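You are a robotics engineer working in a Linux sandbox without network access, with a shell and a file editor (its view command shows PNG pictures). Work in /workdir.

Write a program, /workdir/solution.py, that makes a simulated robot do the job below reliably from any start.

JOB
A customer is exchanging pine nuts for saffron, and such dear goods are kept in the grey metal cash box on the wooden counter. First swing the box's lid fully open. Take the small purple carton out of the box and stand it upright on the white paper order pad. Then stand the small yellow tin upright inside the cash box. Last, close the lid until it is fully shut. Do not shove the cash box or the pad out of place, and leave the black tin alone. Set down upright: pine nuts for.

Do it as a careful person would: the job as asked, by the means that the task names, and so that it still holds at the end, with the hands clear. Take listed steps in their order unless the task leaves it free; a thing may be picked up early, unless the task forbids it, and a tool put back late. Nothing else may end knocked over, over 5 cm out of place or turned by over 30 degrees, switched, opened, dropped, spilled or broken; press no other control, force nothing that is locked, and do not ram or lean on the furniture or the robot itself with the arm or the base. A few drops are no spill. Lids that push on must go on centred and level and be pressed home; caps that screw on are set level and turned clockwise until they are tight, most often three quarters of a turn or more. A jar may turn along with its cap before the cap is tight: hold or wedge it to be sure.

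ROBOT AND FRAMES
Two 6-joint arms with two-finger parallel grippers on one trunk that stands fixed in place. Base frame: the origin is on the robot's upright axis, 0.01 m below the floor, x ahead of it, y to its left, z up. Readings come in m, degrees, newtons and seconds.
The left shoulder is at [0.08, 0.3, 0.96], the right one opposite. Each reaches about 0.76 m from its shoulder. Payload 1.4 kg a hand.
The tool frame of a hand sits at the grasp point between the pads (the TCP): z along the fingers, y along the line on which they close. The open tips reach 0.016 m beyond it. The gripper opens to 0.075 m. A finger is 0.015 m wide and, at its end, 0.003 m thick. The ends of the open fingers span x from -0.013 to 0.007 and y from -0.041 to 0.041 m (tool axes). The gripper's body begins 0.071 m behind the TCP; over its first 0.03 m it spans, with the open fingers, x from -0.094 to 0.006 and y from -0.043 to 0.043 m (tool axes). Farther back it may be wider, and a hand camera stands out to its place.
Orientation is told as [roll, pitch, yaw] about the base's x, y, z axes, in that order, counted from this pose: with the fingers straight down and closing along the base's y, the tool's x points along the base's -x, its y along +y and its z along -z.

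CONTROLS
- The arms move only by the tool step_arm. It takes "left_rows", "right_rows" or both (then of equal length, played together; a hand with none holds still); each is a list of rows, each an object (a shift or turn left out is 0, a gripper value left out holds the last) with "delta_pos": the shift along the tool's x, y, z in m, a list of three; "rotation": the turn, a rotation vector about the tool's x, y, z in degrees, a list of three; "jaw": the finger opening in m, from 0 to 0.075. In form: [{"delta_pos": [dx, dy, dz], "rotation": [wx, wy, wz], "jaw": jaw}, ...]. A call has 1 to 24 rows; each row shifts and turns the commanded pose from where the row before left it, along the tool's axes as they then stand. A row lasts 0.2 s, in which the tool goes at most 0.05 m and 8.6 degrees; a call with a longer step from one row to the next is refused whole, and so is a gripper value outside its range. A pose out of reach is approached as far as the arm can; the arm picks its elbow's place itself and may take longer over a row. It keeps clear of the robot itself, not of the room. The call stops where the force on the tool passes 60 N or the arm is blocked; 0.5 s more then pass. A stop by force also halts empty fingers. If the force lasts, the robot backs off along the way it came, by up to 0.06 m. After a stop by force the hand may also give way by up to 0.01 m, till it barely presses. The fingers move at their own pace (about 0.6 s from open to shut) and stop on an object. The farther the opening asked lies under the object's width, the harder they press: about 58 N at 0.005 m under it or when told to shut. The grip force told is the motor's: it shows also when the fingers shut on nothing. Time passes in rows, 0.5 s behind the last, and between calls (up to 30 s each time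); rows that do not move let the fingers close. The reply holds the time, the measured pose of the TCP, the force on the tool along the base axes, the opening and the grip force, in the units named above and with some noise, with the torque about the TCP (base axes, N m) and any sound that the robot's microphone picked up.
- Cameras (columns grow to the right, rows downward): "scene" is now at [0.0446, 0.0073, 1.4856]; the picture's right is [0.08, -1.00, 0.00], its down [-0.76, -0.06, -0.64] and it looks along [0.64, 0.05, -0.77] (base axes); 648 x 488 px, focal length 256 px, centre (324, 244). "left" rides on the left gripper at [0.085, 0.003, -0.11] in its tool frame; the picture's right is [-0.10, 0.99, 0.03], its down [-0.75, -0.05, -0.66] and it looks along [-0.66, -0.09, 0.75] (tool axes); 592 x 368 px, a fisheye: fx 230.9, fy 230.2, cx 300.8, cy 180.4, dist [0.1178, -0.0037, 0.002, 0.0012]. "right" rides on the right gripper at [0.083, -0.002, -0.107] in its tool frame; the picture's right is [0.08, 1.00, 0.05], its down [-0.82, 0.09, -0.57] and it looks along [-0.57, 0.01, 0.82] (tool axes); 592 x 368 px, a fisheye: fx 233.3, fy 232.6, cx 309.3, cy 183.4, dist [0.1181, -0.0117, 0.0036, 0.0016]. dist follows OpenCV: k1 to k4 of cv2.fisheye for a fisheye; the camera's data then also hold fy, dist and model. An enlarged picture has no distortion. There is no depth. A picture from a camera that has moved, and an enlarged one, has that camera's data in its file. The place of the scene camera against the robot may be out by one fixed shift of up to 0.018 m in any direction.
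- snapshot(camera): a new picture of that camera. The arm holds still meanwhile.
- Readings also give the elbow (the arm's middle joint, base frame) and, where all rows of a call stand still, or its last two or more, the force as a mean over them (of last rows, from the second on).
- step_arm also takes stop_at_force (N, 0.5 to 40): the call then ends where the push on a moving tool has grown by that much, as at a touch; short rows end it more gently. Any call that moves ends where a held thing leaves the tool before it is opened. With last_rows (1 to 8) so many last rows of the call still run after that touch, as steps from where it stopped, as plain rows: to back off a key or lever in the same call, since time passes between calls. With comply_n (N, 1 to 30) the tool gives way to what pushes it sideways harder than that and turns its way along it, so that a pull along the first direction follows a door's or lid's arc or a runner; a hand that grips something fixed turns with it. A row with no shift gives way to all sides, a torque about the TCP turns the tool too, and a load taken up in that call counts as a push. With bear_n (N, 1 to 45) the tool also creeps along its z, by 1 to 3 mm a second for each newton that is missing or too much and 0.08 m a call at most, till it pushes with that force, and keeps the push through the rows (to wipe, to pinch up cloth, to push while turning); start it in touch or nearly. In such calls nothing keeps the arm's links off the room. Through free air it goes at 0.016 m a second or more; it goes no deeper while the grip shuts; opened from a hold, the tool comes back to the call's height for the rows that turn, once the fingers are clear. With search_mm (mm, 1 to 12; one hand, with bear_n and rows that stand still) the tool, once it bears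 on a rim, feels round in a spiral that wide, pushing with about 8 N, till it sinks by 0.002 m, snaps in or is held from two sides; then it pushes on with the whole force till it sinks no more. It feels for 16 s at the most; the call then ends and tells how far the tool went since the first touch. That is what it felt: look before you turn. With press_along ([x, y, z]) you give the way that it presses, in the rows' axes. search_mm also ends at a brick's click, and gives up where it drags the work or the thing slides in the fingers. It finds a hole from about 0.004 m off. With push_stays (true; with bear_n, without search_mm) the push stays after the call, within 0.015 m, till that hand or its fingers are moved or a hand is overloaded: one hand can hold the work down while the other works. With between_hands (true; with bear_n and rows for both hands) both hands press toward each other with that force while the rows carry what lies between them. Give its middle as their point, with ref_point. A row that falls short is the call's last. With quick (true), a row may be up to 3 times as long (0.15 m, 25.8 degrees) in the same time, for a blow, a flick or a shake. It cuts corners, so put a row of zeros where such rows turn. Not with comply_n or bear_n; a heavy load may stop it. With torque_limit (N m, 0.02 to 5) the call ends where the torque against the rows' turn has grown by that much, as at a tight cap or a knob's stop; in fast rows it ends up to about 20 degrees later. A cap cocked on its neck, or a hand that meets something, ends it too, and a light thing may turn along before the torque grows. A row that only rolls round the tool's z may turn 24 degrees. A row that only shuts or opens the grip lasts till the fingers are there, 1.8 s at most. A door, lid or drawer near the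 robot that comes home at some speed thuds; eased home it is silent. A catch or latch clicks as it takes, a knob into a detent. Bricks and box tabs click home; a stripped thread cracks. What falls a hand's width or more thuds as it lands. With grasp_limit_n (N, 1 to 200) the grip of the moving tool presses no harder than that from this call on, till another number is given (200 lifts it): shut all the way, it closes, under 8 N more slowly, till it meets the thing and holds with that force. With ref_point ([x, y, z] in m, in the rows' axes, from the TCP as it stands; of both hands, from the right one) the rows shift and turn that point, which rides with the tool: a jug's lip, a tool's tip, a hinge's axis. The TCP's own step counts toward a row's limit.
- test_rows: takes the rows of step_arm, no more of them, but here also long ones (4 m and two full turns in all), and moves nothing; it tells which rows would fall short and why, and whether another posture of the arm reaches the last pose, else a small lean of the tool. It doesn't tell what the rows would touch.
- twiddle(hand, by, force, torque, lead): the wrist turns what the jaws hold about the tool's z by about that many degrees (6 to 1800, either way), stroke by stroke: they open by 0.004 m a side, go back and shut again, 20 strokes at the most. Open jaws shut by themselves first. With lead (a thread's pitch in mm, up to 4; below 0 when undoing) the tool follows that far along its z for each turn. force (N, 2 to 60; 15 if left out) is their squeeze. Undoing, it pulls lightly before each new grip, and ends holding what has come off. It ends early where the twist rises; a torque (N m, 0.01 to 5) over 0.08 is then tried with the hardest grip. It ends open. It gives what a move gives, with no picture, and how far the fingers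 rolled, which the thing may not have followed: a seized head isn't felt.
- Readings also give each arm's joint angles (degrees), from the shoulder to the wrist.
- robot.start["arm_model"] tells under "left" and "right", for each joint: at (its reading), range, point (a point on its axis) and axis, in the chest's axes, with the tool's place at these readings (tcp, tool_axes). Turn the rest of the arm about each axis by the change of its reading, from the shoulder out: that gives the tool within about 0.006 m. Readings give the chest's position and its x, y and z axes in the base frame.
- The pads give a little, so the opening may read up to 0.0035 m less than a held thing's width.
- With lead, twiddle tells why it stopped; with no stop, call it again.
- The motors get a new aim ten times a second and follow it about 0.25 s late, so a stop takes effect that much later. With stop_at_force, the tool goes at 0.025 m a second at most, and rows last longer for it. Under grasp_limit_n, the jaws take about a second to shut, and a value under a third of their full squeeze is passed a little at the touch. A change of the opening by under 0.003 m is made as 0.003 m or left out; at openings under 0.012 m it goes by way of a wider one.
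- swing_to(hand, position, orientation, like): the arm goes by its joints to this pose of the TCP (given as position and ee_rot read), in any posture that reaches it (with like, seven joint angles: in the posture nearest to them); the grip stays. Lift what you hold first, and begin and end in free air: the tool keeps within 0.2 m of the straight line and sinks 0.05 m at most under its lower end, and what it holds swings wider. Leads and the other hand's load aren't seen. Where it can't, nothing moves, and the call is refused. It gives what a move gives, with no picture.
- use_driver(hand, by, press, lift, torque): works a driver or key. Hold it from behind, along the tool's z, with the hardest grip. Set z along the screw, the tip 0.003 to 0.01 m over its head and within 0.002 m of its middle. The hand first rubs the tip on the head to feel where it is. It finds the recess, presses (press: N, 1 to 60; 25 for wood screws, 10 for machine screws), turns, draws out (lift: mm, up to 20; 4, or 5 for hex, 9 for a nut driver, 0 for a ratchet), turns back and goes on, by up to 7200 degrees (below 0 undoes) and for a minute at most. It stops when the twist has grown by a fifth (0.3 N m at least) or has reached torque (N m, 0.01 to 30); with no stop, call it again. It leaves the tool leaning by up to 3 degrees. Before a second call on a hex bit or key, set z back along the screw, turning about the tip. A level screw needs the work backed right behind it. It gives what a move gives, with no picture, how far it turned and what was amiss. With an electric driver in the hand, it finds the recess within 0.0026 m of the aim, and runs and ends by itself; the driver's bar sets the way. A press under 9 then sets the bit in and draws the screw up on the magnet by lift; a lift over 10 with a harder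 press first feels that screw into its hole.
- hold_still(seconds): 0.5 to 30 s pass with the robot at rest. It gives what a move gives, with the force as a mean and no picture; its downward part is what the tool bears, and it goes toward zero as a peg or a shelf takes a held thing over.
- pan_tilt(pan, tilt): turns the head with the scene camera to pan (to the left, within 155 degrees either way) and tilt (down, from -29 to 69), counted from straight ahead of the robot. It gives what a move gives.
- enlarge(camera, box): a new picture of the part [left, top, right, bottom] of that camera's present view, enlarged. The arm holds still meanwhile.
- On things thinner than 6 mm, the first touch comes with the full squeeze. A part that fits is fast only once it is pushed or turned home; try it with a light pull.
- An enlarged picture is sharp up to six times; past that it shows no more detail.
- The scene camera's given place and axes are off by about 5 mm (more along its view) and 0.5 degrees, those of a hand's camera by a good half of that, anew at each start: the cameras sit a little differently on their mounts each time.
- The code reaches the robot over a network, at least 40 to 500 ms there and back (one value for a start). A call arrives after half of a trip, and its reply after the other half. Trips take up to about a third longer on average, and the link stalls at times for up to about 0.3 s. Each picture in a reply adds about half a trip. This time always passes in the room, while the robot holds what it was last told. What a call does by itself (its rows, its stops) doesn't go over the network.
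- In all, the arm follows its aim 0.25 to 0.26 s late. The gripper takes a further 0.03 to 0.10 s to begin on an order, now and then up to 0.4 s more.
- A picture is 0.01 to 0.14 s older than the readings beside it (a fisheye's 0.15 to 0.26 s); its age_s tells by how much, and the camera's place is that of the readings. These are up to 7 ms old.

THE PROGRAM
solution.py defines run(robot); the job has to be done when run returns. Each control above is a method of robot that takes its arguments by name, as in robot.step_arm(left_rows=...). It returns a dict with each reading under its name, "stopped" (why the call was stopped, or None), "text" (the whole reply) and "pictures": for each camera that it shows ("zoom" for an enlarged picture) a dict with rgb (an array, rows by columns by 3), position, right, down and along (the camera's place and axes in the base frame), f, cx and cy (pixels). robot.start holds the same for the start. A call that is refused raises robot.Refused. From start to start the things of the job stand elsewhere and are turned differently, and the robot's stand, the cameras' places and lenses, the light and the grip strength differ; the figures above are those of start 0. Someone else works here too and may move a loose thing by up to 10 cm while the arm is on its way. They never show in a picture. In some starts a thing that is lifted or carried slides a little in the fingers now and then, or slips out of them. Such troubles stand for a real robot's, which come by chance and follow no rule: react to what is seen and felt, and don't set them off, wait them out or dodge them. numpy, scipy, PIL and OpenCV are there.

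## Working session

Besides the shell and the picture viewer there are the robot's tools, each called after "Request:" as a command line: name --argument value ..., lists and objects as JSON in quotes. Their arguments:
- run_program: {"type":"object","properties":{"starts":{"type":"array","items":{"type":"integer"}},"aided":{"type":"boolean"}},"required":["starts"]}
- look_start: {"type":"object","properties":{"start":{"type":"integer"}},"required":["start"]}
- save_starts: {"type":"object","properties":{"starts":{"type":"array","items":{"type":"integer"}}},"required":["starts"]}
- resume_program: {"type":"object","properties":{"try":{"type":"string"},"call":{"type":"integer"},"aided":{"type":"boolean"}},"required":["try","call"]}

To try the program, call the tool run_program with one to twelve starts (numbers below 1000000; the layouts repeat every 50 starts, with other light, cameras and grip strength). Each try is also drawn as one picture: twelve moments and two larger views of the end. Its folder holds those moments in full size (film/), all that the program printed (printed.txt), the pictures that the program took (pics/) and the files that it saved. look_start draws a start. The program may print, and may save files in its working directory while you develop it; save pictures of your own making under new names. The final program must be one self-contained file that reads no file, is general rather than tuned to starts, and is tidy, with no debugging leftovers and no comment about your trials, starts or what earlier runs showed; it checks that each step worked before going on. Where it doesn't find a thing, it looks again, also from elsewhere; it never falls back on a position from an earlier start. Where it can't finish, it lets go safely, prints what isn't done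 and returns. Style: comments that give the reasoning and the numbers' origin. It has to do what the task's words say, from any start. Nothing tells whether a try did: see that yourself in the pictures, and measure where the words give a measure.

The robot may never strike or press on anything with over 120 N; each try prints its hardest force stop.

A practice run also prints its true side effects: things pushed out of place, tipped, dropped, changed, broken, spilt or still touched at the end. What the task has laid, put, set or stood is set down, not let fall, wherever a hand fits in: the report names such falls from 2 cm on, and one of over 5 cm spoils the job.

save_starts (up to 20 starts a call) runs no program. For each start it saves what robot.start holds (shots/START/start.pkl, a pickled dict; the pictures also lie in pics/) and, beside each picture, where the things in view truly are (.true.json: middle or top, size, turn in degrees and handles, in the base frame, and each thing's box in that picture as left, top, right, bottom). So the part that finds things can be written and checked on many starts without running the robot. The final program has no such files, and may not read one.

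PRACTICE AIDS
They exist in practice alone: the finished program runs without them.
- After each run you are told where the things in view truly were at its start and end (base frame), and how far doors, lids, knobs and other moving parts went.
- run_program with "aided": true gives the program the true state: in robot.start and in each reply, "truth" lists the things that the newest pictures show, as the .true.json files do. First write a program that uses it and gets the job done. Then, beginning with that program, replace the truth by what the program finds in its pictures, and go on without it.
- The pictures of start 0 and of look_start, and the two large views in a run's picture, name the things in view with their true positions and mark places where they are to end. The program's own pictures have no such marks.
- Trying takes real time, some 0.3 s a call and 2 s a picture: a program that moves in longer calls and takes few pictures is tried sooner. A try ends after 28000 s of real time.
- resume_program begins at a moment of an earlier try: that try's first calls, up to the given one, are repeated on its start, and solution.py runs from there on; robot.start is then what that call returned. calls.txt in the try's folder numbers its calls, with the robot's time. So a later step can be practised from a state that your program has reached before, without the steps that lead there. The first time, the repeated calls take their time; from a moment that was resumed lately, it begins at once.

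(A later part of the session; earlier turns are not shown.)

```bash
cd /workdir && cat src/f_carry.py src/g_job.py
```

```text
# ---------------------------------------------------------------- carrying things

BITE = 0.022                # the TCP goes this far below a thing's top: above its middle, so that it hangs plumb
LIFT = 0.085                # carried things clear the tins and the box's wall (0.06) though the arm sags
TILTS = (-45, -40, 10, 18, 25, 32, 40, 45, 50, 55)      # those that lie 90 degrees apart can stand a thing up
AWKWARD, HOPELESS = 40, 150     # costs of a trip from which a detour is sought, and from which it is given up

# A stance is the TCP's x, y and z with the hand's heading and tilt.
Grip = namedtuple("Grip", "cost arm stance width opening")


def pose_of(stance):
    return stance[:3], hand_axes(*stance[3:])


def shifted(stance, by):
    return stance + [*by, 0, 0]


def grip_stance(thing, heading, tilt):
    """The fingers reach 4 mm past the thing's axis, so that a short aim still grips it, and stay off the counter."""
    spot = thing.foot + 0.008 * thing.axes[:, 2] + 0.004 * np.sign(tilt) * level(heading)
    return np.array([*spot[:2], thing.foot[2] + max(thing.height - BITE, TIP + 0.008), heading, tilt])


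def within_reach(arm, stance):
    return np.array([*arm.reachable(*pose_of(stance)), *stance[3:]])


class Room:
    """What stands on the counter, as a cloud of points, and how a hand can get in between."""

    def __init__(self, view, box, solids, harmless):
        """solids and harmless are lists of the points of known things."""
        pitch, heights = 0.012, COUNTER + np.arange(0, 0.25, 0.03)
        xs, ys = np.arange(0.22, 0.85, pitch), np.arange(-0.55, box.foot[1] + 0.08, pitch)
        points = grid(xs, ys, heights).reshape(len(xs), len(ys), -1, 3)
        filled = view.sample(cv2.blur(view.wood * ramp(view.light, -1.1, -0.7), (5, 5)), points) < 0.45
        # The floor may have the colour of wood too, but the counter is the largest patch of it.
        patches = label(~filled[..., 0])[0]
        counter = patches == np.bincount(patches[patches > 0]).argmax()
        free = distance_transform_edt(np.pad(counter, 1), pitch)[1:-1, 1:-1] > 0.045
        # The counter's front edge looks like 2 cm more of its top.
        free &= np.roll(free, 2, axis=0) & (xs[:, None] < 0.62) & (ys > -0.32)
        self.free_spots = [spot for spot in points[::3, ::3, 0][free[::3, ::3]]
                           if np.linalg.norm(np.vstack(solids) - spot, axis=1).min() > 0.045]
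        # Unknown things stand where neither wood nor a known thing shows. They are as high
        # as a tin at least, and may reach up for as long as no wood shows behind them.
        filled &= np.logical_or.accumulate(counter)[..., None]
        for known in solids + harmless:
            screen = Screen(view.eye, known.mean(0))
            filled[filled] = beyond_outline(screen.hull(known), screen.flat(points[filled])) > 0.008
        columns = np.logical_and.accumulate(filled, axis=2)
        columns[..., :3] = columns[..., :1]
        self.points = np.vstack([points[columns], *solids])

    def strain(self, arm, stance, opening):
        """The cost of going down to a stance: joints near their limits, things near the hand, awkward angles."""
        bearing, own = arm.bearing_of(stance[:3]), shifted(stance, arm.offset)
        position, axes = pose_of(own)
        slack = arm.slack([(position + 0.025 * UP, axes)])
        if slack < 2 or stance[2] + axes[2] @ CAMERA < COUNTER + 0.025:
            return np.inf
        high = within_reach(arm, shifted(own, LIFT * UP))
        slack = min(slack, arm.slack([pose_of(own), pose_of(high)]))
        if slack < 2:
            return np.inf
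        spare = arm.slack([pose_of(shifted(own, 0.025 * UP + 0.02 * level(bearing)))])
        near = self.points[np.linalg.norm(self.points - stance[:3], axis=1) < 0.3] + arm.offset
        gap = min(hand_gap(near, *pose_of(each), opening) for each in (own, high))
        return (8 * ramp(slack, 8, 0) + 12 * ramp(spare, 5, -20) + 10 * ramp(gap, 0.025, 0)
                + 3000 * max(0.004 - gap, 0) + 0.2 * abs(stance[4] - 25) + 0.04 * abs(stance[3] - bearing))

    def grips(self, arms, things, wanted=None):
        """The cheapest grips on any of the things, the first being preferred.

        They are sorted by what cannot change while a thing is carried: the arm,
        the gripped width and the way in which the thing's top points in the hand.
        """
        best = {}
        for arm, thing, tilt in product(arms, things, TILTS):
            bearing = arm.bearing_of(thing.foot)
            for heading, width in thing.holds():
                key = arm, width, *np.round(thing.axes[:, 2] @ hand_axes(heading, tilt), 2)
                if wanted is not None and key not in wanted:
                    continue
                stance = grip_stance(thing, bearing + wrap(heading - bearing), tilt)
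                # Wide jaws forgive more error of aim, narrow ones fit in beside a wall.
                for opening in {min(width + play, OPEN) for play in (0.012, 0.026)}:
                    cost = (self.strain(arm, stance, opening) + 400 * (width + 0.026 - opening)
                            + 200 * min(np.linalg.norm(thing.foot - things[0].foot), 0.06))
                    if cost < (best[key].cost if key in best else HOPELESS):
                        best[key] = Grip(cost, arm, stance, width, opening)
        return best

    def plan(self, arms, thing, goals, stops):
        """The cost of the trip and the grips with which to take the thing and to set it down.

        It goes upright to one of the goals, or else to a stop from which the
        other hand, or the same in a better posture, can take it on.
        """
        def placed(spots, lie=UPRIGHT):
            return [type(thing)(spot, heading, thing.scale, lie) for spot in spots for heading in thing.headings(lie)]

        def trip(starts, ends):
            return min(((starts[key].cost + ends[key].cost, starts[key], ends[key]) for key in starts if key in ends),
                       key=lambda option: option[0], default=(np.inf, None, None))

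        # A thing that has fallen over is first stood up, wherever that is easy.
        here = self.grips(arms, [thing])
        there = self.grips(arms, placed(goals if thing.lie == UPRIGHT else [*goals, *stops]))
        best = trip(here, there)
        self.info = f"direct {best[0]:.0f}"
        for stop in placed(stops, ON_FACE if thing.lie == ON_HEAD else thing.lie) if best[0] > AWKWARD else ():
            cost, take, put = trip(here, self.grips(arms, [stop], here))
            if cost + 20 < best[0]:
                cost += 20 + trip(self.grips(arms, [stop], there), there)[0]
                best = min(best, (cost, take, put), key=lambda option: option[0])
        return best

    def go(self, arm, end, **options):
        """Move through the air to a stance, drawing the hand in on the way as far as keeps it clear."""
        heading, fingers = heading_of(np.cross(arm.aim_axes[:, 1], UP)), arm.aim_axes[:, 2]
        start = np.array([*arm.aim, heading, heading_of((-fingers[2], fingers @ level(heading)))])

        def path(pulls):
            corners = [start, *(shifted(stance, -pull * level(arm.bearing_of(stance[:3])))
                                for stance, pull in zip((start, end), pulls)), end]
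            return [within_reach(arm, stance) for first, second in zip(corners, corners[1:])
                    for stance in np.linspace(first, second, 1 + int(np.ceil(
                        max(abs(second - first) / [0.02, 0.02, 0.02, 7, 7]))))[1:]]

        def risk(stances):
            poses = [pose_of(stance) for stance in stances]
            gaps = np.array([hand_gap(self.points + arm.offset, *pose, OPEN) for pose in poses])
            return (np.maximum(1 - gaps / 0.04, 0) ** 2).sum() + 0.01 * len(poses) + max(-arm.slack(poses), 0)

        stances = min(map(path, product((0, 0.05, 0.1, 0.16), repeat=2)), key=risk)
        say("go", len(stances), risk(stances))
        return arm.follow([pose_of(stance) for stance in stances], **options)


class Errand:
    """Takes one thing with one hand and stands it elsewhere."""

    def __init__(self, room, thing, take, put):
        self.room, self.thing, self.take, self.put, self.arm = room, thing, take, put, take.arm

    def do(self):
        """True if the thing was set down, and so did not slip out on the way."""
        done = self.pick_up() and self.set_down()
        self.room.go(self.arm, self.arm.home, jaw=OPEN)
        return done

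    def sight(self, expected, reach):
        """Where the hand's camera sees the thing, or None."""
        view = self.arm.look()
        image = expected.colour(view)
        score, seen = expected.best_shift(view, image, Screen(view.eye, expected.middle).axes, reach)
        seen, share = seen.fitted(view, image, (0.02, 0.02, 0.02, 2, 0.01))
        note("hand", view, seen, share)
        say("sight", (seen.foot - expected.foot) * 1000, seen.heading - expected.heading, score, share)
        return expected.moved(seen.foot - expected.foot) if score > 0.2 and share > 0.15 else None

    def over(self, thing, height):
        return shifted(grip_stance(thing, *self.take.stance[3:]), height * UP)

    def rise(self, stance):
        """Go straight up from where the hand is, as far as the reach lets it."""
        arm = self.arm
        low = np.array([*arm.aim[:2], arm.position[2], *stance[3:]])
        return arm.follow([pose_of(within_reach(arm, shifted(low, height * UP)))
                           for height in np.linspace(0.01, LIFT + 0.01, 6)], step=0.01)

    def pick_up(self):
        """False if it has to be planned anew."""
        arm, take = self.arm, self.take
        seen = self.thing.moved(arm.offset)
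        self.room.go(arm, self.over(seen, LIFT), jaw=take.opening)
        seen = self.sight(seen, 0.045)
        if seen is None:
            return False
        # A large difference from the head's view means that the thing has been moved, unless it repeats.
        offset = seen.foot - self.thing.foot
        surprise = min(np.linalg.norm((offset - known)[:2]) for known in (arm.offset, arm.doubted_offset))
        arm.doubted_offset = offset
        say("offset", offset * 1000)
        if surprise > 0.028:
            return False
        arm.offset = offset
        if arm.slack([pose_of(shifted(grip.stance, offset + 0.02 * UP)) for grip in (take, self.put)]) < 0:
            return False
        across = level(take.stance[3] + 90)
        # The jaws open only some mm wider than the carton is long; if a tip lands on it, try to either side.
        for aside in (0, 0.003, -0.003, 0.006, -0.006):
            arm.move(*pose_of(within_reach(arm, self.over(seen, 0.052))), step=0.01)
            seen = self.sight(seen, 0.02)
            if seen is None:
                return False
            target = self.over(seen, 0)[:3] + aside * across
            arm.settle(target, 0.001, across[None])
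            if arm.lower(target, steer=0.6):
                break
        else:
            self.rise(take.stance)
            return False
        arm.offset = seen.foot - self.thing.foot
        say("down", (arm.position - target) * 1000)
        note("down", arm.look(), seen, 0)
        arm.set_jaws(0, grasp_limit_n=seen.squeeze)
        say("gripped", arm.width, take.width)
        if abs(arm.width - take.width) > 0.009:
            arm.set_jaws(take.opening)
            self.rise(take.stance)
            return False
        return self.rise(take.stance) and self.holding()

    def holding(self):
        say("holding", self.arm.width)
        return self.arm.width > self.take.width - 0.012

    def set_down(self):
        arm = self.arm
        stance = shifted(self.put.stance, arm.offset)
        self.room.go(arm, shifted(stance, (LIFT + 0.01) * UP))
        if not self.holding():
            return False
        arm.follow([pose_of(within_reach(arm, shifted(stance, height * UP))) for height in (0.07, 0.05)], step=0.01)
        if self.holding() and arm.lower(stance[:3] + 0.015 * UP, steer=0.6):
            arm.lower(stance[:3] - 0.03 * UP)
        say("standing", (arm.position - stance[:3]) * 1000)
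        held = self.holding()
        arm.shift(0.005 * UP)
        arm.set_jaws(self.put.opening)
        say("released")
        self.rise(stance)
        say("risen")
        return held


# ---------------------------------------------------------------- the job

TRIES = 3


class Job:
    def __init__(self, robot):
        self.head, self.left, self.right = Head(robot), Arm(robot, "left"), Arm(robot, "right")
        self.arms = self.left, self.right
        self.lid = self.pad = self.lock = None
        self.lid_is_up = False

    def find(self, kind):
        """Look for a thing with the head, then with the head turned, then with each hand."""
        for direction in ((), (12, 56), (-28, 44)):
            self.head.look(*direction)
            if thing := self.head.find(kind):
                return thing
        for arm in self.arms:
            arm.travel(arm.base + [0.3, -0.05 * arm.outward, 0.2], hand_axes(-35 * arm.outward, 35))
            thing = search(arm.look(), kind)
            arm.park()
            if thing:
                return thing
        raise Failure(f"the {kind.name} is nowhere to be seen")

    def track_box(self):
        """Follow the box by its lock, which shows whether the lid is up or down."""
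        self.head.look()
        lock = self.head.lock_of(self.lid.seen) or self.lock
        say("pushed", (lock.foot - self.lock.foot) * 1000)
        self.lid.follow_box(self.lid.seen.moved(lock.foot - self.lock.foot))
        self.lock = lock

    def bring(self, kind, goals, arrived):
        """Carry a thing, in several legs if need be, until it has been set down and the head sees it stand there."""
        box, set_down = self.lid.seen, True
        for _ in range(12):
            thing = self.find(kind)
            if set_down and thing.lie == UPRIGHT and arrived(thing):
                return
            other = self.head.find(Tin if kind is Carton else Carton)
            solids = [box.opened() if self.lid_is_up else box.points(), *([other.points()] if other else [])]
            room = Room(self.head.view, box, solids, [self.pad.points(), thing.points()])
            stops = [*room.free_spots, *(box.at(grid((-0.01, -0.03), (-0.04, -0.065), [0.004])) if kind is Carton else [])]
            cost, take, put = room.plan(self.arms, thing, goals(room, thing), stops)
            say("plan", room.info, cost, take and (take.arm.side, float(take.width)), take and take.stance * [100, 100, 100, 1, 1], put and put.stance * [100, 100, 100, 1, 1])
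            if take is None or take.cost + put.cost > HOPELESS:
                raise Failure(f"no hand can bring the {kind.name} to its place")
            set_down = Errand(room, thing, take, put).do()
        raise Failure(f"the {kind.name} does not get to its place")

    def open_lid(self):
        self.right.park()
        self.left.park()
        self.pad = self.find(Pad)
        place = self.find(Box).foot
        for attempt in range(TRIES):
            box = self.find(Box)
            if np.linalg.norm(box.foot - place) > 0.035:
                raise Failure("another try would shove the cash box out of place")
            self.lid = swinger = Swinger(self.left, self.head, box)
            self.lock = self.head.lock_of(box) or box.lock()
            lifter = Lifter(self.right, self.head, box)
            catch = Catch(swinger, lifter)
            catch.spread(0.03 + 0.007 * attempt)
            self.bring(Tin, lambda room, tin: lifter.clear_spots(room.free_spots, tin), lifter.is_clear_of)
            if catch.open():
                swinger.swing_up(Catch.AJAR)
            else:
                swinger.withdraw()
            self.track_box()
            self.lid_is_up = self.head.sees_lid_up(swinger.seen)
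            if self.lid_is_up:
                for hand in (swinger, lifter):
                    hand.arm.offset = (hand.box.foot - hand.seen.foot) @ hand.ahead * hand.ahead
                return
        raise Failure("the lid does not come up")

    def take_carton_out(self):
        pad = self.pad = self.find(Pad)
        nearer = -level(self.right.bearing_of(pad.foot))
        ray = self.head.view.eye - pad.foot

        def on_pad(carton):
            """The head takes it to stand on the counter, so on the pad it is a little nearer than it seems."""
            return pad.covers(carton.foot + ray * pad.height / ray[2], 0.018)

        self.bring(Carton, lambda *_: [pad.foot + pad.height * UP + by * nearer for by in (0, 0.01, 0.02)], on_pad)

    def put_tin_in(self):
        box = self.lid.seen
        self.bring(Tin, lambda *_: box.at(grid((-0.005, -0.025), (0, -0.03, -0.06), [0.004])),
                   lambda tin: box.covers(tin.foot, 0.015))

    def close_lid(self):
        self.track_box()
        self.lid.close()


def run(robot):
    job = Job(robot)
    steps = [("open the lid", job.open_lid), ("stand the carton on the pad", job.take_carton_out),
             ("stand the tin in the box", job.put_tin_in), ("shut the lid", job.close_lid)]
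    for number, (_, step) in enumerate(steps):
        step()
```

```bash
cd /workdir && cat src/b_see.py
```

```text
# ---------------------------------------------------------------- pictures

def densest(samples, start, width):
    """The densest spot of a cloud of samples near start (mean shift)."""
    spot = np.array(start, float)
    for factor in (3, 2, 2, 1, 1, 1, 1):
        weight = np.exp(-0.5 * (((samples - spot) / (factor * width)) ** 2).sum(1)) + 1e-30
        spot = weight @ samples / weight.sum()
    return spot


class View:
    """A picture with its camera and with colours that the light does not change.

    red = ln(R/G) and yellow = ln(G/B) are counted from the picture's commonest
    tint, which is the grey of wall, box and robot. On that scale the wood lies
    near (0.24, 0.30), the tin's label near (0.16, 0.6) and the carton near
    (0.43, -0.4).
    """

    def __init__(self, picture, whole=None):
        self.picture = picture
        self.eye = np.array(picture["position"], float)
        self.axes = np.column_stack([picture[name] for name in ("right", "down", "along")])
        # The offset of 6 grey levels keeps the grain of dark parts from looking coloured.
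        log = np.log(cv2.GaussianBlur(picture["rgb"].astype(np.float32), (0, 0), 0.7) + 6)
        tint = log[..., :2] - log[..., 1:]
        self.grey = whole.grey if whole else densest(tint[::3, ::3][log[::3, ::3, 1] > 3], (0, 0), 0.04)
        self.red, self.yellow = np.moveaxis(tint - self.grey, 2, 0)
        self.wood = ramp(np.minimum(self.red / 0.24, self.yellow / 0.30), 0.15, 0.75)
        wooden = self.wood >= 0.8 * self.wood.max()
        self.wood_tint = whole.wood_tint if whole else densest(tint[wooden][::9] - self.grey, (0.24, 0.30), 0.04)
        self.light = log.mean(2) - np.percentile(log.mean(2)[wooden], 60)

    def pixels(self, points):
        camera = self.picture
        x, y, z = np.moveaxis((points - self.eye) @ self.axes, -1, 0)
        if camera.get("model") == "fisheye":
            radius = np.hypot(x, y) + 1e-12
            angle = np.arctan2(radius, z)
            scale = angle * np.polyval([*camera["dist"][::-1], 1], angle ** 2) / radius
        else:
            scale = 1 / np.maximum(z, 1e-3)
        return camera["cx"] + camera["f"] * x * scale, camera["cy"] + camera.get("fy", camera["f"]) * y * scale

    def sample(self, image, points, outside=0.0):
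        columns, rows = self.pixels(points)
        return map_coordinates(image, [rows, columns], order=1, cval=outside)


class Screen:
    """The plane through a point that faces an eye; outlines are compared on it, in metres."""

    def __init__(self, eye, point):
        self.eye, self.point = eye, point
        self.distance = np.linalg.norm(point - eye)
        self.normal = unit(point - eye)
        across = unit(np.cross(self.normal, UP))
        self.axes = np.array([across, np.cross(across, self.normal)])

    def flat(self, points):
        rays = points - self.eye
        return rays @ self.axes.T * (self.distance / (rays @ self.normal))[..., None]

    def solid(self, flat):
        return self.point + flat @ self.axes

    def hull(self, points):
        flat = self.flat(points)
        return flat[cv2.convexHull(flat.astype(np.float32), returnPoints=False)[:, 0]]


def along_outline(polygon, count):
    """Evenly spaced points on a counter-clockwise polygon, and the outward normals there."""
    sides = np.roll(polygon, -1, 0) - polygon
    lengths = np.linalg.norm(sides, axis=1) + 1e-12
    ends = np.cumsum(lengths)
    at = (np.arange(count) + 0.5) / count * ends[-1]
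    side = np.searchsorted(ends, at)
    forward = sides[side] / lengths[side, None]
    points = polygon[side] + forward * (at - ends[side] + lengths[side])[:, None]
    return points, forward[:, ::-1] * [1, -1]


def beyond_outline(polygon, points):
    """Signed distance of points from a counter-clockwise polygon (outside is positive)."""
    sides = np.roll(polygon, -1, 0) - polygon
    offsets = points[:, None] - polygon
    share = np.clip((offsets * sides).sum(2) / ((sides ** 2).sum(1) + 1e-18), 0, 1)
    gaps = np.linalg.norm(offsets - share[..., None] * sides, axis=2)
    outward = np.sign(offsets[..., 0] * sides[:, 1] - offsets[..., 1] * sides[:, 0])
    return (gaps * outward)[np.arange(len(points)), gaps.argmin(1)]


def rounded_rectangle(half_x, half_y, radius, height):
    angles = np.radians([corner + step for corner in (0, 90, 180, 270) for step in (1, 30, 60, 89)])
    cos, sin = np.cos(angles), np.sin(angles)
    return np.column_stack([np.sign(cos) * (half_x - radius) + radius * cos,
                            np.sign(sin) * (half_y - radius) + radius * sin,
                            np.full(len(angles), height)])


# ---------------------------------------------------------------- things

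# How a thing may lie, as a turn from upright.
UPRIGHT, ON_FACE, ON_SIDE, ON_HEAD = (0, 0, 0), (0, 90, 0), (-90, 0, 0), (0, 180, 0)
# How far a rough match of the head camera may be off; it cannot tell heights.
HEAD_FREEDOM = (0.02, 0.02, 1e-5, 10, 0.04)


class Thing:
    """A thing on the counter: the middle of its foot, its heading, its size against the usual one and how it lies.

    A kind of thing gives its shape and its colour. The usual sizes only start
    the fit; place, heading and size all come from the pictures.
    """

    least_score = 0.4

    def __init__(self, foot, heading=0.0, scale=1.0, lie=UPRIGHT):
        self.foot, self.heading, self.scale, self.lie = np.array(foot, float), heading, scale, lie
        self.axes = turn(UP, heading) @ from_rotvec(lie)
        self.extent = scale * abs(from_rotvec(lie)) @ self.size
        self.height = self.extent[2]
        self.middle = self.foot + UP * self.height / 2

    @staticmethod
    def headings(lie=UPRIGHT):
        """The headings that look different from each other."""
        return range(-90, 90 if lie in (UPRIGHT, ON_HEAD) else 270, 15)

    def moved(self, shift):
        return type(self)(self.foot + shift, self.heading, self.scale, self.lie)

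    def at(self, local):
        """A point of the upright, usual-size shape in the base frame."""
        return self.middle + self.scale * (local - UP * self.size[2] / 2) @ self.axes.T

    def covers(self, points, margin=0.0):
        """Whether the points lie over the thing's footprint, by at least the margin."""
        local = (points - self.foot) @ turn(UP, self.heading)
        return bool((abs(local[..., :2]) < self.extent[:2] / 2 - margin).all())

    def points(self):
        return self.at(grid(np.linspace(-0.5, 0.5, 3), np.linspace(-0.5, 0.5, 5), (0, 0.5, 1)) * self.size)

    def outline(self, screen):
        return screen.hull(self.points())

    def doubt(self, view):
        """What speaks against a match, beyond its colour."""
        return 0.0

    def best_shift(self, view, image, directions, reach):
        """Slide the outline along two directions to where it is fullest of the thing's colour."""
        screen = Screen(view.eye, self.middle)
        rim, normals = along_outline(self.outline(screen), 36)
        step = min(self.size[:2]) / 12
        centre = rim.mean(0)
        inside, outside = np.vstack([rim - step * normals, (rim[::2] + centre) / 2]), rim + 1.5 * step * normals
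        # The upper part counts more, since the box's wall may hide the lower one.
        weights = 1 + (inside[:, 1] - centre[1]) / np.ptp(rim[:, 1])
        steps = np.arange(-(reach // step), reach // step + 1) * step
        shifts = np.stack(np.meshgrid(steps, steps), -1).reshape(-1, 2) @ directions
        scores = (view.sample(image, screen.solid(inside) + shifts[:, None]) @ weights / weights.sum()
                  - view.sample(image, screen.solid(outside) + shifts[:, None]).mean(1))
        return scores.max(), self.moved(shifts[scores.argmax()])

    def edges(self, view, image, reach):
        """Points in space on the rays where the thing's colour ends, near its outline."""
        screen = Screen(view.eye, self.middle)
        rim, normals = along_outline(self.outline(screen), 120)
        offsets = np.linspace(-1.5, 1.5, 61) * reach
        lines = rim[:, None] + offsets[:, None] * normals[:, None]
        profiles = view.sample(image, screen.solid(lines), outside=np.nan)
        seen = ~np.isnan(profiles).any(1)
        profiles = gaussian_filter1d(np.nan_to_num(profiles), 0.7, axis=0, mode="wrap")
        fall = -gaussian_filter1d(profiles, 2.5, axis=1, order=1, mode="nearest")
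        best = (fall * np.exp(-0.5 * (offsets / (1.5 * reach)) ** 2)).argmax(1)
        before = np.arange(len(offsets)) < best[:, None]
        drop = (profiles * before).max(1) - np.where(before, 1, profiles).min(1)
        return screen.solid(lines[np.arange(len(rim)), best][seen & (drop > 0.45)])

    def fitted(self, view, image, freedom):
        """Fit the outline to the colour's edges.

        freedom is how far x, y, z, heading and scale may plausibly be off.
        Returns the fitted thing and the share of its outline that was seen.
        """
        start, freedom = np.array([*self.foot, self.heading, self.scale]), np.array(freedom)
        screen = Screen(view.eye, self.middle)
        noise = max(0.0006, 0.5 * screen.distance / view.picture["f"])

        def varied(change):
            values = start + change * freedom
            return type(self)(values[:3], *values[3:], self.lie)

        def misfit(change):
            gaps = beyond_outline(varied(change).outline(screen), edges) / noise
            # Stray edges count little (Cauchy), and neighbouring points err together (0.3).
            return np.r_[0.3 * np.sign(gaps) * np.sqrt(np.log1p((gaps / slack) ** 2)) * slack, change]

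        change = np.zeros(5)
        for part in (1, 0.7, 0.4, 0.3):
            reach = max(part * min(self.size[:2]) / 6, 2.5 * noise)
            slack = max(1, reach / noise / 4)
            edges = screen.flat(varied(change).edges(view, image, reach))
            if len(edges) < 15:
                return self, 0.0
            change = least_squares(misfit, change, diff_step=1e-3, max_nfev=15).x
        gaps = beyond_outline(varied(change).outline(screen), edges)
        return varied(change), (abs(gaps) < 3 * noise).sum() / 120

    def as_it_lies(self, view):
        return self.fitted(view, self.colour(view), HEAD_FREEDOM)


class Box(Thing):
    """The shut cash box. Its own x runs from the lock to the hinge, its y to the left."""

    name = "cash box"
    size = (0.168, 0.250, 0.087)
    HINGE = np.array([0.0855, 0, 0.055])
    STOP = 105

    @staticmethod
    def headings(lie=UPRIGHT):
        return range(-45, 46, 5)

    def lock(self):
        return Lock(self.at((-0.088, 0, 0.020)), self.heading, self.scale)

    def opened(self):
        """Points on the walls and on the lid at its stop."""
        walls = along_outline(rounded_rectangle(0.082, 0.123, 0.002, 0)[:, :2], 100)[0]
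        lid = grid(np.linspace(-0.09, 0.08, 15), np.linspace(-0.127, 0.127, 21), (self.HINGE[2], self.size[2]))
        return self.at([*((x, y, z) for x, y in walls for z in (0, 0.03, self.HINGE[2])),
                        *(self.HINGE + (lid - self.HINGE) @ turn([0, 1, 0], self.STOP).T)])

    def points(self):
        x, y, z = self.size
        return self.at(np.vstack([rounded_rectangle(x / 2, y / 2, 0.008, 0.012),
                                  rounded_rectangle(x / 2, y / 2, 0.008, z - 0.010),
                                  rounded_rectangle(x / 2 - 0.010, y / 2 - 0.010, 0.008, z)]))

    @staticmethod
    def colour(view):
        return (1 - view.wood) * ramp(view.light, -0.55, -0.25)


class Pad(Thing):
    name = "order pad"
    size = (0.090, 0.127, 0.008)

    @staticmethod
    def colour(view):
        """White paper, or the red strip that binds it."""
        return np.maximum(ramp(view.light, 0.15, 0.65) * (1 - view.wood), ramp(view.red - view.yellow, 0.2, 0.5))

    def doubt(self, view):
        """Unlike other white or red patches, the pad has wood all round it."""
        ring = along_outline(rounded_rectangle(0.06, 0.08, 0.01, 0)[:, :2], 40)[0]
        return 0.5 * (1 - view.sample(view.wood, self.at(np.pad(ring, ((0, 0), (0, 1))))).mean())


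class Goods(Thing):
    """A thing that is carried, and so may slip and fall over. A band of print round its sides tells its top."""

    least_score = 0.25

    def holds(self):
        """The headings from which a hand can take it, each with the width between the jaws."""
        return [(self.heading + 90 * quarter, round(self.extent[1 - quarter % 2], 4)) for quarter in range(4)]

    def legibility(self, view, ink):
        """1 if the print shows where it should, -1 if at the other end, 0 if at neither or at both."""
        half_x, half_y, middle = np.divide(self.size, 2)
        ring, normals = along_outline(rounded_rectangle(half_x, half_y, self.corner, 0)[:, :2], 100)
        ring = ring[normals @ (unit(view.eye - self.middle) @ self.axes)[:2] > 0.2]
        band = np.array([(x, y, share * self.size[2] - middle) for x, y in ring
                         for share in np.linspace(*self.band, 8)]).reshape(-1, 3)
        right, wrong = (view.sample(ink, self.at(band * [1, 1, end] + middle * UP)).sum() for end in (1, -1))
        return (right - wrong) / (right + wrong + 0.05 * len(band) + 1)

    def as_it_lies(self, view):
        """Fit it in each way that it may lie. It is upright unless outline and print clearly speak against that."""
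        image, ink = self.colour(view), self.ink(view)

        def fit(lie):
            matches = [type(self)(self.foot, heading, 1, lie).best_shift(view, image, np.eye(3)[:2], 0.04)
                       for heading in self.headings(lie)]
            thing = max(matches, key=lambda match: match[0] + 0.2 * match[1].legibility(view, ink))[1]
            thing, share = thing.fitted(view, image, HEAD_FREEDOM)
            say_lie(lie, thing, share, thing.legibility(view, ink))
            return share + 0.5 * thing.legibility(view, ink) + 0.2 * (lie == UPRIGHT), thing, share

        return max(map(fit, self.lies), key=lambda result: result[0])[1:]


class Carton(Goods):
    name = "purple carton"
    size, corner = (0.035, 0.066, 0.060), 0.001
    lies = UPRIGHT, ON_FACE, ON_SIDE, ON_HEAD
    band = 0.15, 0.4
    squeeze = 10

    @staticmethod
    def colour(view):
        return ramp(np.minimum(view.red, -view.yellow), 0.05, 0.25) * ramp(view.red, 0.95, 0.75)

    @staticmethod
    def ink(view):
        """The orange picture on its lower half."""
        return ramp(view.red, 0.45, 0.65) * ramp(view.yellow, -0.15, 0.15)


class Tin(Goods):
    name = "yellow tin"
    size, corner = (0.046, 0.046, 0.0595), 0.023
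    lies = UPRIGHT, ON_FACE, ON_HEAD
    band = 0.76, 0.88
    squeeze = 25

    @staticmethod
    def headings(lie=UPRIGHT):
        return Thing.headings(lie) if lie == ON_FACE else (0,)

    def holds(self):
        if self.lie == ON_FACE:
            return super().holds()
        return [(heading, round(self.extent[0], 4)) for heading in range(-105, 106, 15)]

    @staticmethod
    def colour(view):
        """Yellower for its redness than the wood, whose own hue changes with the light."""
        hue = np.clip(view.wood_tint[1] / max(view.wood_tint[0], 0.1), 1.15, 1.8)
        return ramp(view.yellow - hue * np.maximum(view.red, 0.08), 0.06, 0.18)

    @staticmethod
    def ink(view):
        """The brown name under its top."""
        return ramp(view.red, 0.25, 0.45) * ramp(view.yellow, 0.35, 0.55)

    def outline(self, screen):
        """The near side of the label; the metal top and rims have no colour of their own."""
        towards = (screen.eye - self.middle) @ self.axes / self.scale
        spread = np.degrees(np.arccos(min(self.corner / np.hypot(*towards[:2]), 0.9)))
        arc = np.array([self.corner * level(heading_of(towards) + angle) for angle in np.linspace(-spread, spread, 15)])
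        return screen.flat(self.at(np.vstack([arc + 0.07 * self.size[2] * UP, arc[::-1] + 0.93 * self.size[2] * UP])))


class Lock(Thing):
    """The shiny disc in the middle of the box's front wall, just under the lid's lip. It mirrors the wood."""

    size = (0.020, 0.020, 0.020)

    @staticmethod
    def colour(view):
        return ramp(view.red + view.yellow, 0.12, 0.4)

    def points(self):
        radius = self.size[2] / 2
        return self.at(rounded_rectangle(radius, radius, radius, 0)[:, ::-1] + [0, 0, radius])


def search(view, kind):
    """The best match for a kind of thing on the part of the counter that the arms reach, or None."""
    image = kind.colour(view)
    spots = grid(np.arange(0.33, 0.8, 0.12), np.arange(-0.5, 0.35, 0.12), [COUNTER])
    matches = [kind(spot, heading).best_shift(view, image, np.eye(3)[:2], 0.06)
               for spot in spots for heading in kind.headings()]
    score, thing = max(matches, key=lambda match: match[0] - match[1].doubt(view))
    return thing if score > kind.least_score else None
```

```bash
cd /workdir && cat src/e_lid.py; cat dev/dbg.py; cat dev/build.sh
```

```text
# ---------------------------------------------------------------- the lid

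class LidHand:
    """A hand at the front of the cash box, with one finger above the other and the camera toward the other arm."""

    RIM = 0.170             # from the hinge to the lid's front wall

    def __init__(self, arm, head, box):
        self.arm, self.head = arm, head
        # The box as the head sees it, and as this arm's own readings place it.
        self.seen = self.box = box
        self.ahead, self.leftward = level(box.heading), level(box.heading + 90)
        # The hand's heading against the box's, and how far left of the lock it works.
        self.skew = self.aside = 0

    def directions(self, angle):
        """Along the lid away from the hinge, and the way in which it opens."""
        swing = turn(self.leftward, angle)
        return swing @ -self.ahead, swing @ UP

    def rim(self, angle, inward=0.0):
        return (self.box.at(Box.HINGE) + self.aside * self.leftward
                + (self.RIM * self.box.scale - inward) * self.directions(angle)[0])

    def hand(self, point, tilt=80, deep=0.0, opening=OPEN):
        """The pose that has the lower fingertip so deep beyond the point."""
        axes = hand_axes(self.box.heading + self.skew, tilt, -90 * self.arm.outward)
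        return point - axes @ self.lower_tip(opening) + deep * axes[:, 2], axes

    def lower_tip(self, opening):
        return np.array([0, self.arm.outward * opening / 2, TIP])

    def before(self, height, gap=0.0, *posture):
        """In front of the shut box; heights count from the seam between box and lid."""
        return self.hand(self.rim(0) - gap * self.ahead + height * UP, *posture)

    def bearing(self, angle, pose, inward=0.0):
        """The aim that bears the lid's weight, 2.3 N at the rim and none at 75 degrees, where it balances."""
        outward, opening = self.directions(angle)
        return self.arm.pushing(*pose, 2.3 * np.cos(np.radians(angle + 15)) * opening - inward * outward)

    def aim_at_lock(self, reach):
        """Correct the box's place, sideways and in height, by where the hand's camera sees the lock."""
        view, lock = self.arm.look(), self.box.lock()
        score, seen = lock.best_shift(view, Lock.colour(view), np.array([self.leftward, UP]), reach)
        note("lock", view, seen, score)
        say("lock shift", (seen.foot - lock.foot) * 1000, score)
        if score > Lock.least_score:
            self.box = self.box.moved(seen.foot - lock.foot)

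    def touch(self, expected):
        """Creep up to the box. It slides at less force than the arm feels, but the head sees it move by 0.6 mm."""
        arm, edge = self.arm, self.head.rear_edge(self.seen)
        while (arm.aim - expected) @ self.ahead < 0.05 and arm.joints(arm.aim, arm.aim_axes)[2] > Arm.LOWEST[2] + 2:
            arm.shift(0.004 * self.ahead)
            nudge = np.correlate(self.head.rear_edge(self.seen), edge, "full").argmax() - len(edge) + 1
            if nudge >= 3:
                say("touched", nudge * 0.2, (arm.position - expected) * 1000)
                self.box = self.box.moved((arm.position - expected) @ self.ahead * self.ahead)
                self.seen = self.seen.moved(0.0002 * nudge * self.ahead)
                return
        raise Failure("the finger does not meet the cash box")

    def follow_box(self, seen):
        """Keep up with a box that the head has seen move."""
        self.box, self.seen = self.box.moved(seen.foot - self.seen.foot), seen

    def withdraw(self):
        arm = self.arm
        backs = [(arm.aim - back * arm.aim_axes[:, 2], arm.aim_axes) for back in (0.015, 0.03, 0.045, 0.06)]
        arm.follow([(arm.aim, arm.aim_axes), *(pose for pose in backs if arm.slack([pose]) > 0)], step=0.015)
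        arm.park()


class Lifter(LidHand):
    """The right hand: it pinches the lip above the lock, near its left end, to pull the catch open."""

    TILT, JAWS, ASIDE = 85, 0.032, 0.016

    def at_lip(self, gap=0.0, above=0.0):
        """The lip is 10 mm thick and begins just above the seam."""
        self.aside = self.ASIDE
        return self.before(0.006 + above, gap, self.TILT, 0, 0)

    def is_clear_of(self, tin, least=0.015):
        return min(hand_gap(tin.points(), *self.at_lip(gap), self.JAWS) for gap in (0, 0.025, 0.05)) > least

    def clear_spots(self, spots, tin):
        """The nearest of the spots where the tin is well out of this hand's way and not in the other's."""
        spots = [spot for spot in spots if (self.seen.foot - spot) @ self.leftward > 0.1
                 and self.is_clear_of(tin.moved(spot - tin.foot), 0.035)]
        return sorted(spots, key=lambda spot: np.linalg.norm(spot - tin.foot))[:5]

    def waiting(self):
        """A pose between the lip and the arm's park: drawn in, but with the wrist already bent."""
        arm = self.arm
        there, home = arm.joints(*self.at_lip(0.04, 0.08)), arm.joints(arm.home[:3], hand_axes(*arm.home[3:]))
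        return arm.pose(there + (home - there) * [0.5, 1, 1, 0.4, 0, 0])

    def pinch_lip(self):
        arm = self.arm
        arm.travel(*self.waiting(), jaw=self.JAWS, step=0.045)
        arm.travel(*self.at_lip(0.04, 0.08))
        for _ in range(3):
            arm.move(*self.at_lip(0.03), step=0.015)
            self.aim_at_lock(0.03)
            arm.move(*self.at_lip(0.018), step=0.008)
            arm.settle(self.at_lip()[0], 0.0015, np.array([self.leftward, UP]))
            self.touch(self.at_lip()[0])
            arm.set_jaws(0, grasp_limit_n=200)
            say("lip", arm.width, (arm.position - self.at_lip()[0]) * 1000)
            if 0.004 < arm.width < 0.015:
                return True
            arm.set_jaws(self.JAWS)
        return False

    def let_go(self):
        """The camera lies under the other hand and has to come out sideways."""
        arm = self.arm
        arm.move(arm.position, arm.axes, step=0.004)
        arm.set_jaws(self.JAWS)
        say("gone 1")
        arm.shift(-0.04 * arm.aim_axes[:, 2], step=0.01)
        arm.shift((self.at_lip(0, 0.09)[0] - arm.aim) * UP - 0.16 * self.leftward, step=0.02)
        say("gone 2")
        arm.travel(*self.waiting())
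        arm.park()


class Swinger(LidHand):
    """The left hand: it holds the box down while the catch is pulled, and swings the lid."""

    DEPTH = 0.029           # from the lid's rim to the inside of its top
    NAIL_TILT = 43

    def __init__(self, arm, head, box):
        super().__init__(arm, head, box)

        def ease(skew):
            self.skew = skew
            slack = arm.slack([self.before(-0.04, 0.06), self.before(0.07, 0.06),
                               self.hooking(62, 0.02, 3), self.hooking(3, -0.04)])
            bend = abs(arm.joints(*self.before(0))[4])
            position, axes = self.stretched(self.rim(Box.STOP), 80, 0.02)
            short = max((self.hand(self.rim(Box.STOP), 103, 0.02)[0] - position) @ self.ahead, 0)
            return 4 * min(slack, 8) - 0.5 * max(bend, 25) - abs(skew) - 30 * axes[2, 2] - 2000 * short

        self.skew = self.swing_skew = max((-22, -15, -8, 0, 8, 15), key=ease)
        self.nail_skew = self.sag = 0

    def stretched(self, point, tilt, *fingers):
        """The hand's pose at a point, with the wrist lowered as far as the reach demands."""
        while tilt < 103 and self.arm.joints(*self.hand(point, tilt, *fingers))[2] < Arm.LOWEST[2] + 6:
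            tilt += 1
        position, axes = self.hand(point, tilt, *fingers)
        return self.arm.reachable(position, axes, 3), axes

    def hooking(self, angle, deep, pull=0.0, below=0.0, opening=OPEN):
        """The lower finger lies so deep under the lid's front wall, flat from 80 degrees on, and pulls it outward."""
        tilt = np.interp(angle, (0, 30, 62, 80, Box.STOP), (53, 82, 100, 100, 80))
        return self.bearing(angle, self.stretched(self.rim(angle, 0.003 + below), tilt, deep, opening), -pull)

    def locate(self):
        """Sight the lock and touch the wall beside it."""
        arm, self.skew, self.aside = self.arm, self.swing_skew, 0
        arm.travel(*self.before(0.07, 0.05), jaw=OPEN)
        arm.move(*self.before(-0.005, 0.05))
        self.aim_at_lock(0.05)
        for gap in (0.04, 0.015, 0.015):
            arm.move(*self.before(-0.022, gap))
            self.touch(self.before(-0.022)[0])
            touch = arm.position
            arm.move(*self.before(-0.03, 0.025), step=0.01)
            # With the distance known the sighting gives the true height: was it the wall, not the lip?
            self.aim_at_lock(0.024)
            say("touch height", (touch - self.before(0)[0])[2])
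            if -0.036 < (touch - self.before(0)[0])[2] < -0.006:
                break
        arm.park()

    def at_seam(self, height, gap=0.0, aside=0.0):
        """The nail's pose: fingers steep, a finger's width beyond the end of the lip; flatter high up, for reach."""
        self.skew, self.aside = self.nail_skew, 0.052 + aside
        return self.before(height, gap, self.NAIL_TILT + 14 * ramp(height, 0.04, 0.09))

    def feel_top(self):
        """The fingers sag less when they point down, so the height is felt anew, on the lid's top."""
        arm, top = self.arm, self.at_seam(0.032, -0.025)[0]
        arm.travel(*self.at_seam(0.09, -0.025), jaw=OPEN)
        arm.move(top + 0.015 * UP, step=0.012)
        arm.lower(top - 0.05 * UP)
        say("top", (arm.position - top) * 1000)
        self.sag = (top - arm.position)[2]
        self.box = self.box.moved(-self.sag * UP)
        arm.follow([self.at_seam(0.055, gap) for gap in (-0.025, 0.025)], step=0.012)

    def set_nail(self, aside):
        """Put the lower fingertip against the lid's wall, from where it can slide down into the seam."""
        arm, wall = self.arm, self.at_seam(0.012, 0, aside)
        arm.move(wall[0] - 0.025 * self.ahead, wall[1], step=0.012)
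        arm.settle(wall[0], 0.002, np.array([self.leftward, UP]))
        arm.follow([wall, arm.pushing(*wall, 2 * self.ahead - UP, self.lower_tip(OPEN))], step=0.005)
        say("nail", self.tip() * 1000, arm.joints(arm.position, arm.axes))

    def tip(self):
        """How far the lower fingertip is ahead of, left of and above its place in the seam."""
        return (self.arm.position + self.arm.axes @ self.lower_tip(OPEN) - self.rim(0)) @ turn(UP, self.box.heading)

    def swing_up(self, start):
        """Lead the lid right to its stop; falling there, it could throw the box over.

        The finger's friction brakes it. A pinch this deep would jam and lever the box about.
        """
        arm, deep, poses = self.arm, self.DEPTH * self.box.scale, []
        for angle, self.skew in np.linspace((start + 5, self.skew), (56, self.swing_skew), 10):
            self.box = self.box.moved(self.sag / 10 * UP)
            poses.append(self.hooking(angle, np.interp(angle, (35, 56), (0.02, deep))))
        arm.follow(poses[:5], step=0.01)
        say("half", (arm.position - arm.aim) * 1000, arm.joints(arm.position, arm.axes) - arm.joints(arm.aim, arm.aim_axes))
        arm.follow(poses[5:], step=0.01)
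        say("inside", (arm.position - arm.aim) * 1000, arm.joints(arm.position, arm.axes) - arm.joints(arm.aim, arm.aim_axes))
        for angles in ((62, 65), (71, 74), (78, 82), (86, 89), (92, 95), (98, 101), (104,)):
            arm.follow([self.hooking(angle, deep, 2.5) for angle in angles], step=0.005)
            say("arc", angles[-1], (arm.position - arm.aim) * 1000, arm.joints(arm.position, arm.axes) - arm.joints(arm.aim, arm.aim_axes))
        arm.move(*self.hooking(Box.STOP - 2, deep, below=0.025), step=0.005)
        say("let go")
        self.withdraw()

    def pinch(self, deep):
        """Take the open lid by its front wall; the lower finger goes first, so that it lies flat."""
        arm = self.arm
        arm.travel(*self.hooking(Box.STOP, -0.05, below=0.025), jaw=OPEN)
        arm.move(*self.hooking(Box.STOP, deep, below=0.025), step=0.008)
        for opening in (OPEN, 0.055, 0.035, 0.02):
            arm.move(*self.hooking(Box.STOP, deep, 1, opening=opening), jaw=opening, step=0.008, grasp_limit_n=20)
        arm.set_jaws(0)
        say("pinched", arm.width, (arm.position - arm.aim) * 1000)

    def let_down(self, deep):
        """Draw the lid past its balance, let it ride down on the lower finger and slip that out."""
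        arm = self.arm
        for angles in ((103, 101), (98, 95), (91, 87), range(82, 59, -5)):
            arm.follow([self.hooking(angle, deep, 0.5, opening=0.012) for angle in angles], step=0.004, jaw=0)
            say("pull", angles[-1], arm.width, (arm.position - arm.aim) * 1000)
        for opening in (0.035, 0.055, OPEN):
            arm.move(*self.hooking(58, deep, opening=opening), jaw=opening, step=0.008)
        arm.follow([self.hooking(angle, 0.017) for angle in range(54, 3, -5)], step=0.01)
        say("low")
        arm.move(*self.hooking(2, -0.04), step=0.004)
        say("out", arm.heard)
        arm.park()

    def press(self, force):
        """Push down on the front of the lid."""
        arm = self.arm
        spot = self.box.at((-0.06, 0, Box.size[2]))
        axes = hand_axes(arm.bearing_of(spot), 50)
        arm.travel(spot + 0.06 * UP, axes, jaw=0.03)
        arm.follow([(spot + 0.01 * UP, axes), arm.pushing(spot, axes, -force * UP)], step=0.01)
        say("pressed", force, arm.heard)
        arm.move(spot + 0.07 * UP, axes)
        arm.park()

    def close(self):
        # Where the fingers would have to point upward to reach the lip, take the rim nearer to the arm.
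        self.skew = self.swing_skew
        for self.aside in (0, 0.045, 0.09):
            if self.hooking(Box.STOP, 0.024)[1][2, 2] < 0.09:
                break
        say("aside", self.aside)
        for deep in (0.024, 0.032, 0.04, 0.05):
            self.arm.heard = ""
            self.pinch(deep)
            self.let_down(deep)
            if not self.head.sees_lid_up(self.seen):
                break
        else:
            raise Failure("the lid does not come down")
        for force in (6, 20):
            if "click" not in self.arm.heard:
                self.press(force)
        if "click" not in self.arm.heard:
            raise Failure("the lid is down, but its catch was not heard to click")


class Catch:
    """Both hands' work on the catch.

    The catch holds up to three times the box's weight, and the shut lid covers
    all that the box could be held down by, save the top of its wall in the
    1.5 mm seam. So the left hand hooks a fingertip in there like a nail while
    the right one tugs at the lip. The left upper finger stops the lid's jump.
    """

    AJAR = 15               # degrees; the finger then lies under the lid's rim and above the carton
    REST = (7, 12)          # N up at the lip and down in the seam between tugs; 7 N keep a freed lid ajar
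    TUGS = range(12, 49, 4)     # N; catches take up to about 42 N

    def __init__(self, swinger, lifter):
        self.swinger, self.lifter = swinger, lifter
        self.left, self.right = swinger.arm, lifter.arm
        self.nail = self.lip = None

    def strain(self, lift, down):
        """The aims for these forces.

        A push keeps the nail in the seam; the pinch and the counter's friction bear it.
        The hands also pull apart along the seam, which helps their aims to pass each other.
        """
        push, apart = (4.5 + 0.2 * down) * self.swinger.ahead, min(0.3 * lift, 5) * self.swinger.leftward
        return {self.left: self.left.pushing(*self.nail, push + apart - down * UP, self.swinger.lower_tip(OPEN)),
                self.right: self.right.pushing(*self.lip, lift * UP - apart - 0.7 * push, (0, 0, TIP))}

    def tug(self, lift):
        """The aims from rest up to a tug and back, 8 N apart; the box's own weight takes 4 N of it."""
        levels = np.linspace(self.REST, (lift, max(lift - 4, self.REST[1])), 2 + (lift - 8) // 8)
        return [self.strain(*forces) for forces in (*levels[1:], *levels[::-1])]

    def spread(self, spare):
        """Turn the hands apart until their aims can pass each other: in a tug these lie 0.3 m above and below them."""
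        swinger, lifter = self.swinger, self.lifter
        for lifter.skew in range(6, 35, 4):
            swinger.nail_skew = -22 - lifter.skew / 2
            self.nail, self.lip = swinger.at_seam(0, 0.005, -spare), lifter.at_lip()
            way = [{self.left: swinger.at_seam(0.06, 0.03), self.right: lifter.at_lip(0.03)}, self.strain(0, 0),
                   *self.tug(self.TUGS[-1])]
            if self.right.slack([lifter.at_lip(0.04, 0.08), lifter.at_lip(0.04), self.lip]) > 6 and can_pass(way):
                break
        say("spread", lifter.skew, swinger.nail_skew)

    def seat_nail(self):
        """Slide the fingertip down the lid's wall, slowly, or it would skip the seam. True if it stays there."""
        swinger, left = self.swinger, self.left
        axes, self.lip = left.axes, (self.right.position, self.right.axes)
        for down in (2, 3, 4, 5, 6, 7, 9, 12):
            self.nail = left.position - swinger.tip()[1] * swinger.leftward, axes
            move_together(self.strain(2, down), 0.25)
            say("seat", down, swinger.tip() * 1000)
        if -0.014 < swinger.tip()[2] < 0.008:
            return True
        self.relax()
        return False

    def relax(self):
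        move_together({self.left: self.nail, self.right: self.lip})

    def pull(self):
        """Tug harder and harder; a lasting pull the robot would take for a blocked arm. True once the lid is ajar."""
        for lift in self.TUGS:
            aims = self.tug(lift)
            done = can_pass(aims) and play(aims, quick=True)
            say("pull", lift, done, self.swinger.tip() * 1000, (self.right.position - self.lip[0]) * 1000, self.right.width)
            if not done or self.right.width < 0.004:
                break
            if self.right.position[2] > self.lip[0][2] + 0.012:
                return True
        self.relax()
        return False

    def hand_over(self):
        """Ease both hands off together and bring the nail's finger up under the lid."""
        swinger, lifter, (position, axes) = self.swinger, self.lifter, self.lip
        rim = swinger.rim(self.AJAR)
        move_together({self.left: swinger.hand(rim - 0.008 * UP, swinger.NAIL_TILT, 0.024),
                       self.right: self.right.pushing(position + rim - swinger.rim(0), axes, 3.5 * UP)})
        say("relaxed", swinger.tip() * 1000, (self.right.position - position) * 1000, self.right.width)
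        self.left.move(*swinger.bearing(self.AJAR, swinger.hand(rim, 55, 0.026), 1), step=0.005)
        say("propped", swinger.tip() * 1000, (self.right.position - position) * 1000, self.right.width)

    def open(self):
        """True if the lid ends lying on the left hand's lower finger."""
        swinger, lifter = self.swinger, self.lifter
        swinger.locate()
        # The left hand has found how far the head misjudges the box; that roughly holds for the right one.
        lifter.seen, lifter.box = swinger.seen, swinger.box
        ajar = False
        if lifter.pinch_lip():
            swinger.follow_box(lifter.seen)
            swinger.feel_top()
            for aside in (0, 0.005, 0.01):
                swinger.set_nail(aside)
                if self.seat_nail():
                    ajar = self.pull()
                    break
        if ajar:
            self.hand_over()
        lifter.let_go()
        say("lifter gone", swinger.tip() * 1000)
        return ajar




import pickle as _pk, traceback as _tb
np.set_printoptions(precision=3, suppress=True, linewidth=200)
_OUT, _T, _N, _LOG = [], {}, [0], []
def _state():
    l, b = _T.get('cash box lid'), _T.get('cash box')
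    if not l or not b: return ''
    _T.setdefault('_b0', b); d = (np.array(b['centre']) - _T['_b0']['centre']) * 1000
    s = f"lid {l['now']} box {d[0]:.0f},{d[1]:.0f} y{b['yaw'] - _T['_b0']['yaw']:.0f} t{b['tilt']}"
    for n in ('saffron carton', 'pine nut tin'):
        if n in _T:
            t = _T[n]; k = (t['centre'], t['tilt'], t['yaw'])
            if _T.get('_' + n) != k: s += f" {n.split()[-1]} {t['centre']} t{t['tilt']} y{t['yaw']:.0f}"
            _T['_' + n] = k
    return s
def say(*a):
    _LOG.append(f'#{_N[0]} ' + ' '.join(str(np.round(x, 3 if abs(x).max() < 2 else 1)) if isinstance(x, np.ndarray) else f'{x:.4g}' if isinstance(x, float) else str(x) for x in a) + ' || ' + _state())
    if a and a[0] in globals().get('_TAGS', ()):
        h = _JOB[0].head; note(str(a[:2]), h.close_up(_JOB[0].lid.seen.at((-0.05, 0.05, 0.12)), 0.45), None, 0)
        note('left', View(h.robot.snapshot(camera='left')['pictures']['left']), None, 0)
def say_lie(*a): pass
def note(tag, view, thing, score):
    _OUT.append(dict(tag=tag, picture=view.picture, grey=view.grey, n=_N[0], truth=dict(_T), thing=thing and (type(thing).__name__, thing.foot, thing.heading, thing.scale, thing.lie)))
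    if thing: say('see', tag, thing.foot, float(thing.heading), float(thing.scale), thing.lie if any(thing.lie) else '', 'score', float(score))
class _Wrap:
    def __init__(s, robot): s.robot, s.start, s.Refused = robot, robot.start, robot.Refused; s.take(robot.start)
    def take(s, r): _T.update({t['name']: t for t in r.get('truth', []) if 'centre' in t})
    def __getattr__(s, name):
        def f(**kw):
            r = getattr(s.robot, name)(**kw); _N[0] += 1; s.take(r)
            h = [l for l in r['text'].splitlines() if l.startswith('heard')]
            if r.get('stopped') or h: say('!!', r.get('stopped'), h)
            return r
        return f
_run = run
def run(robot):
    try: _run(_Wrap(robot))
    except Exception as e: print(repr(e)); _LOG.append(_tb.format_exc())
    finally:
        say('end'); _pk.dump(_OUT, open('out.pkl', 'wb')); open('log.txt', 'w').write('\n'.join(_LOG) + '\n')
cd /workdir; cat src/[a-z]_*.py $1 dev/dbg.py > solution.py; python dev/chk.py
```

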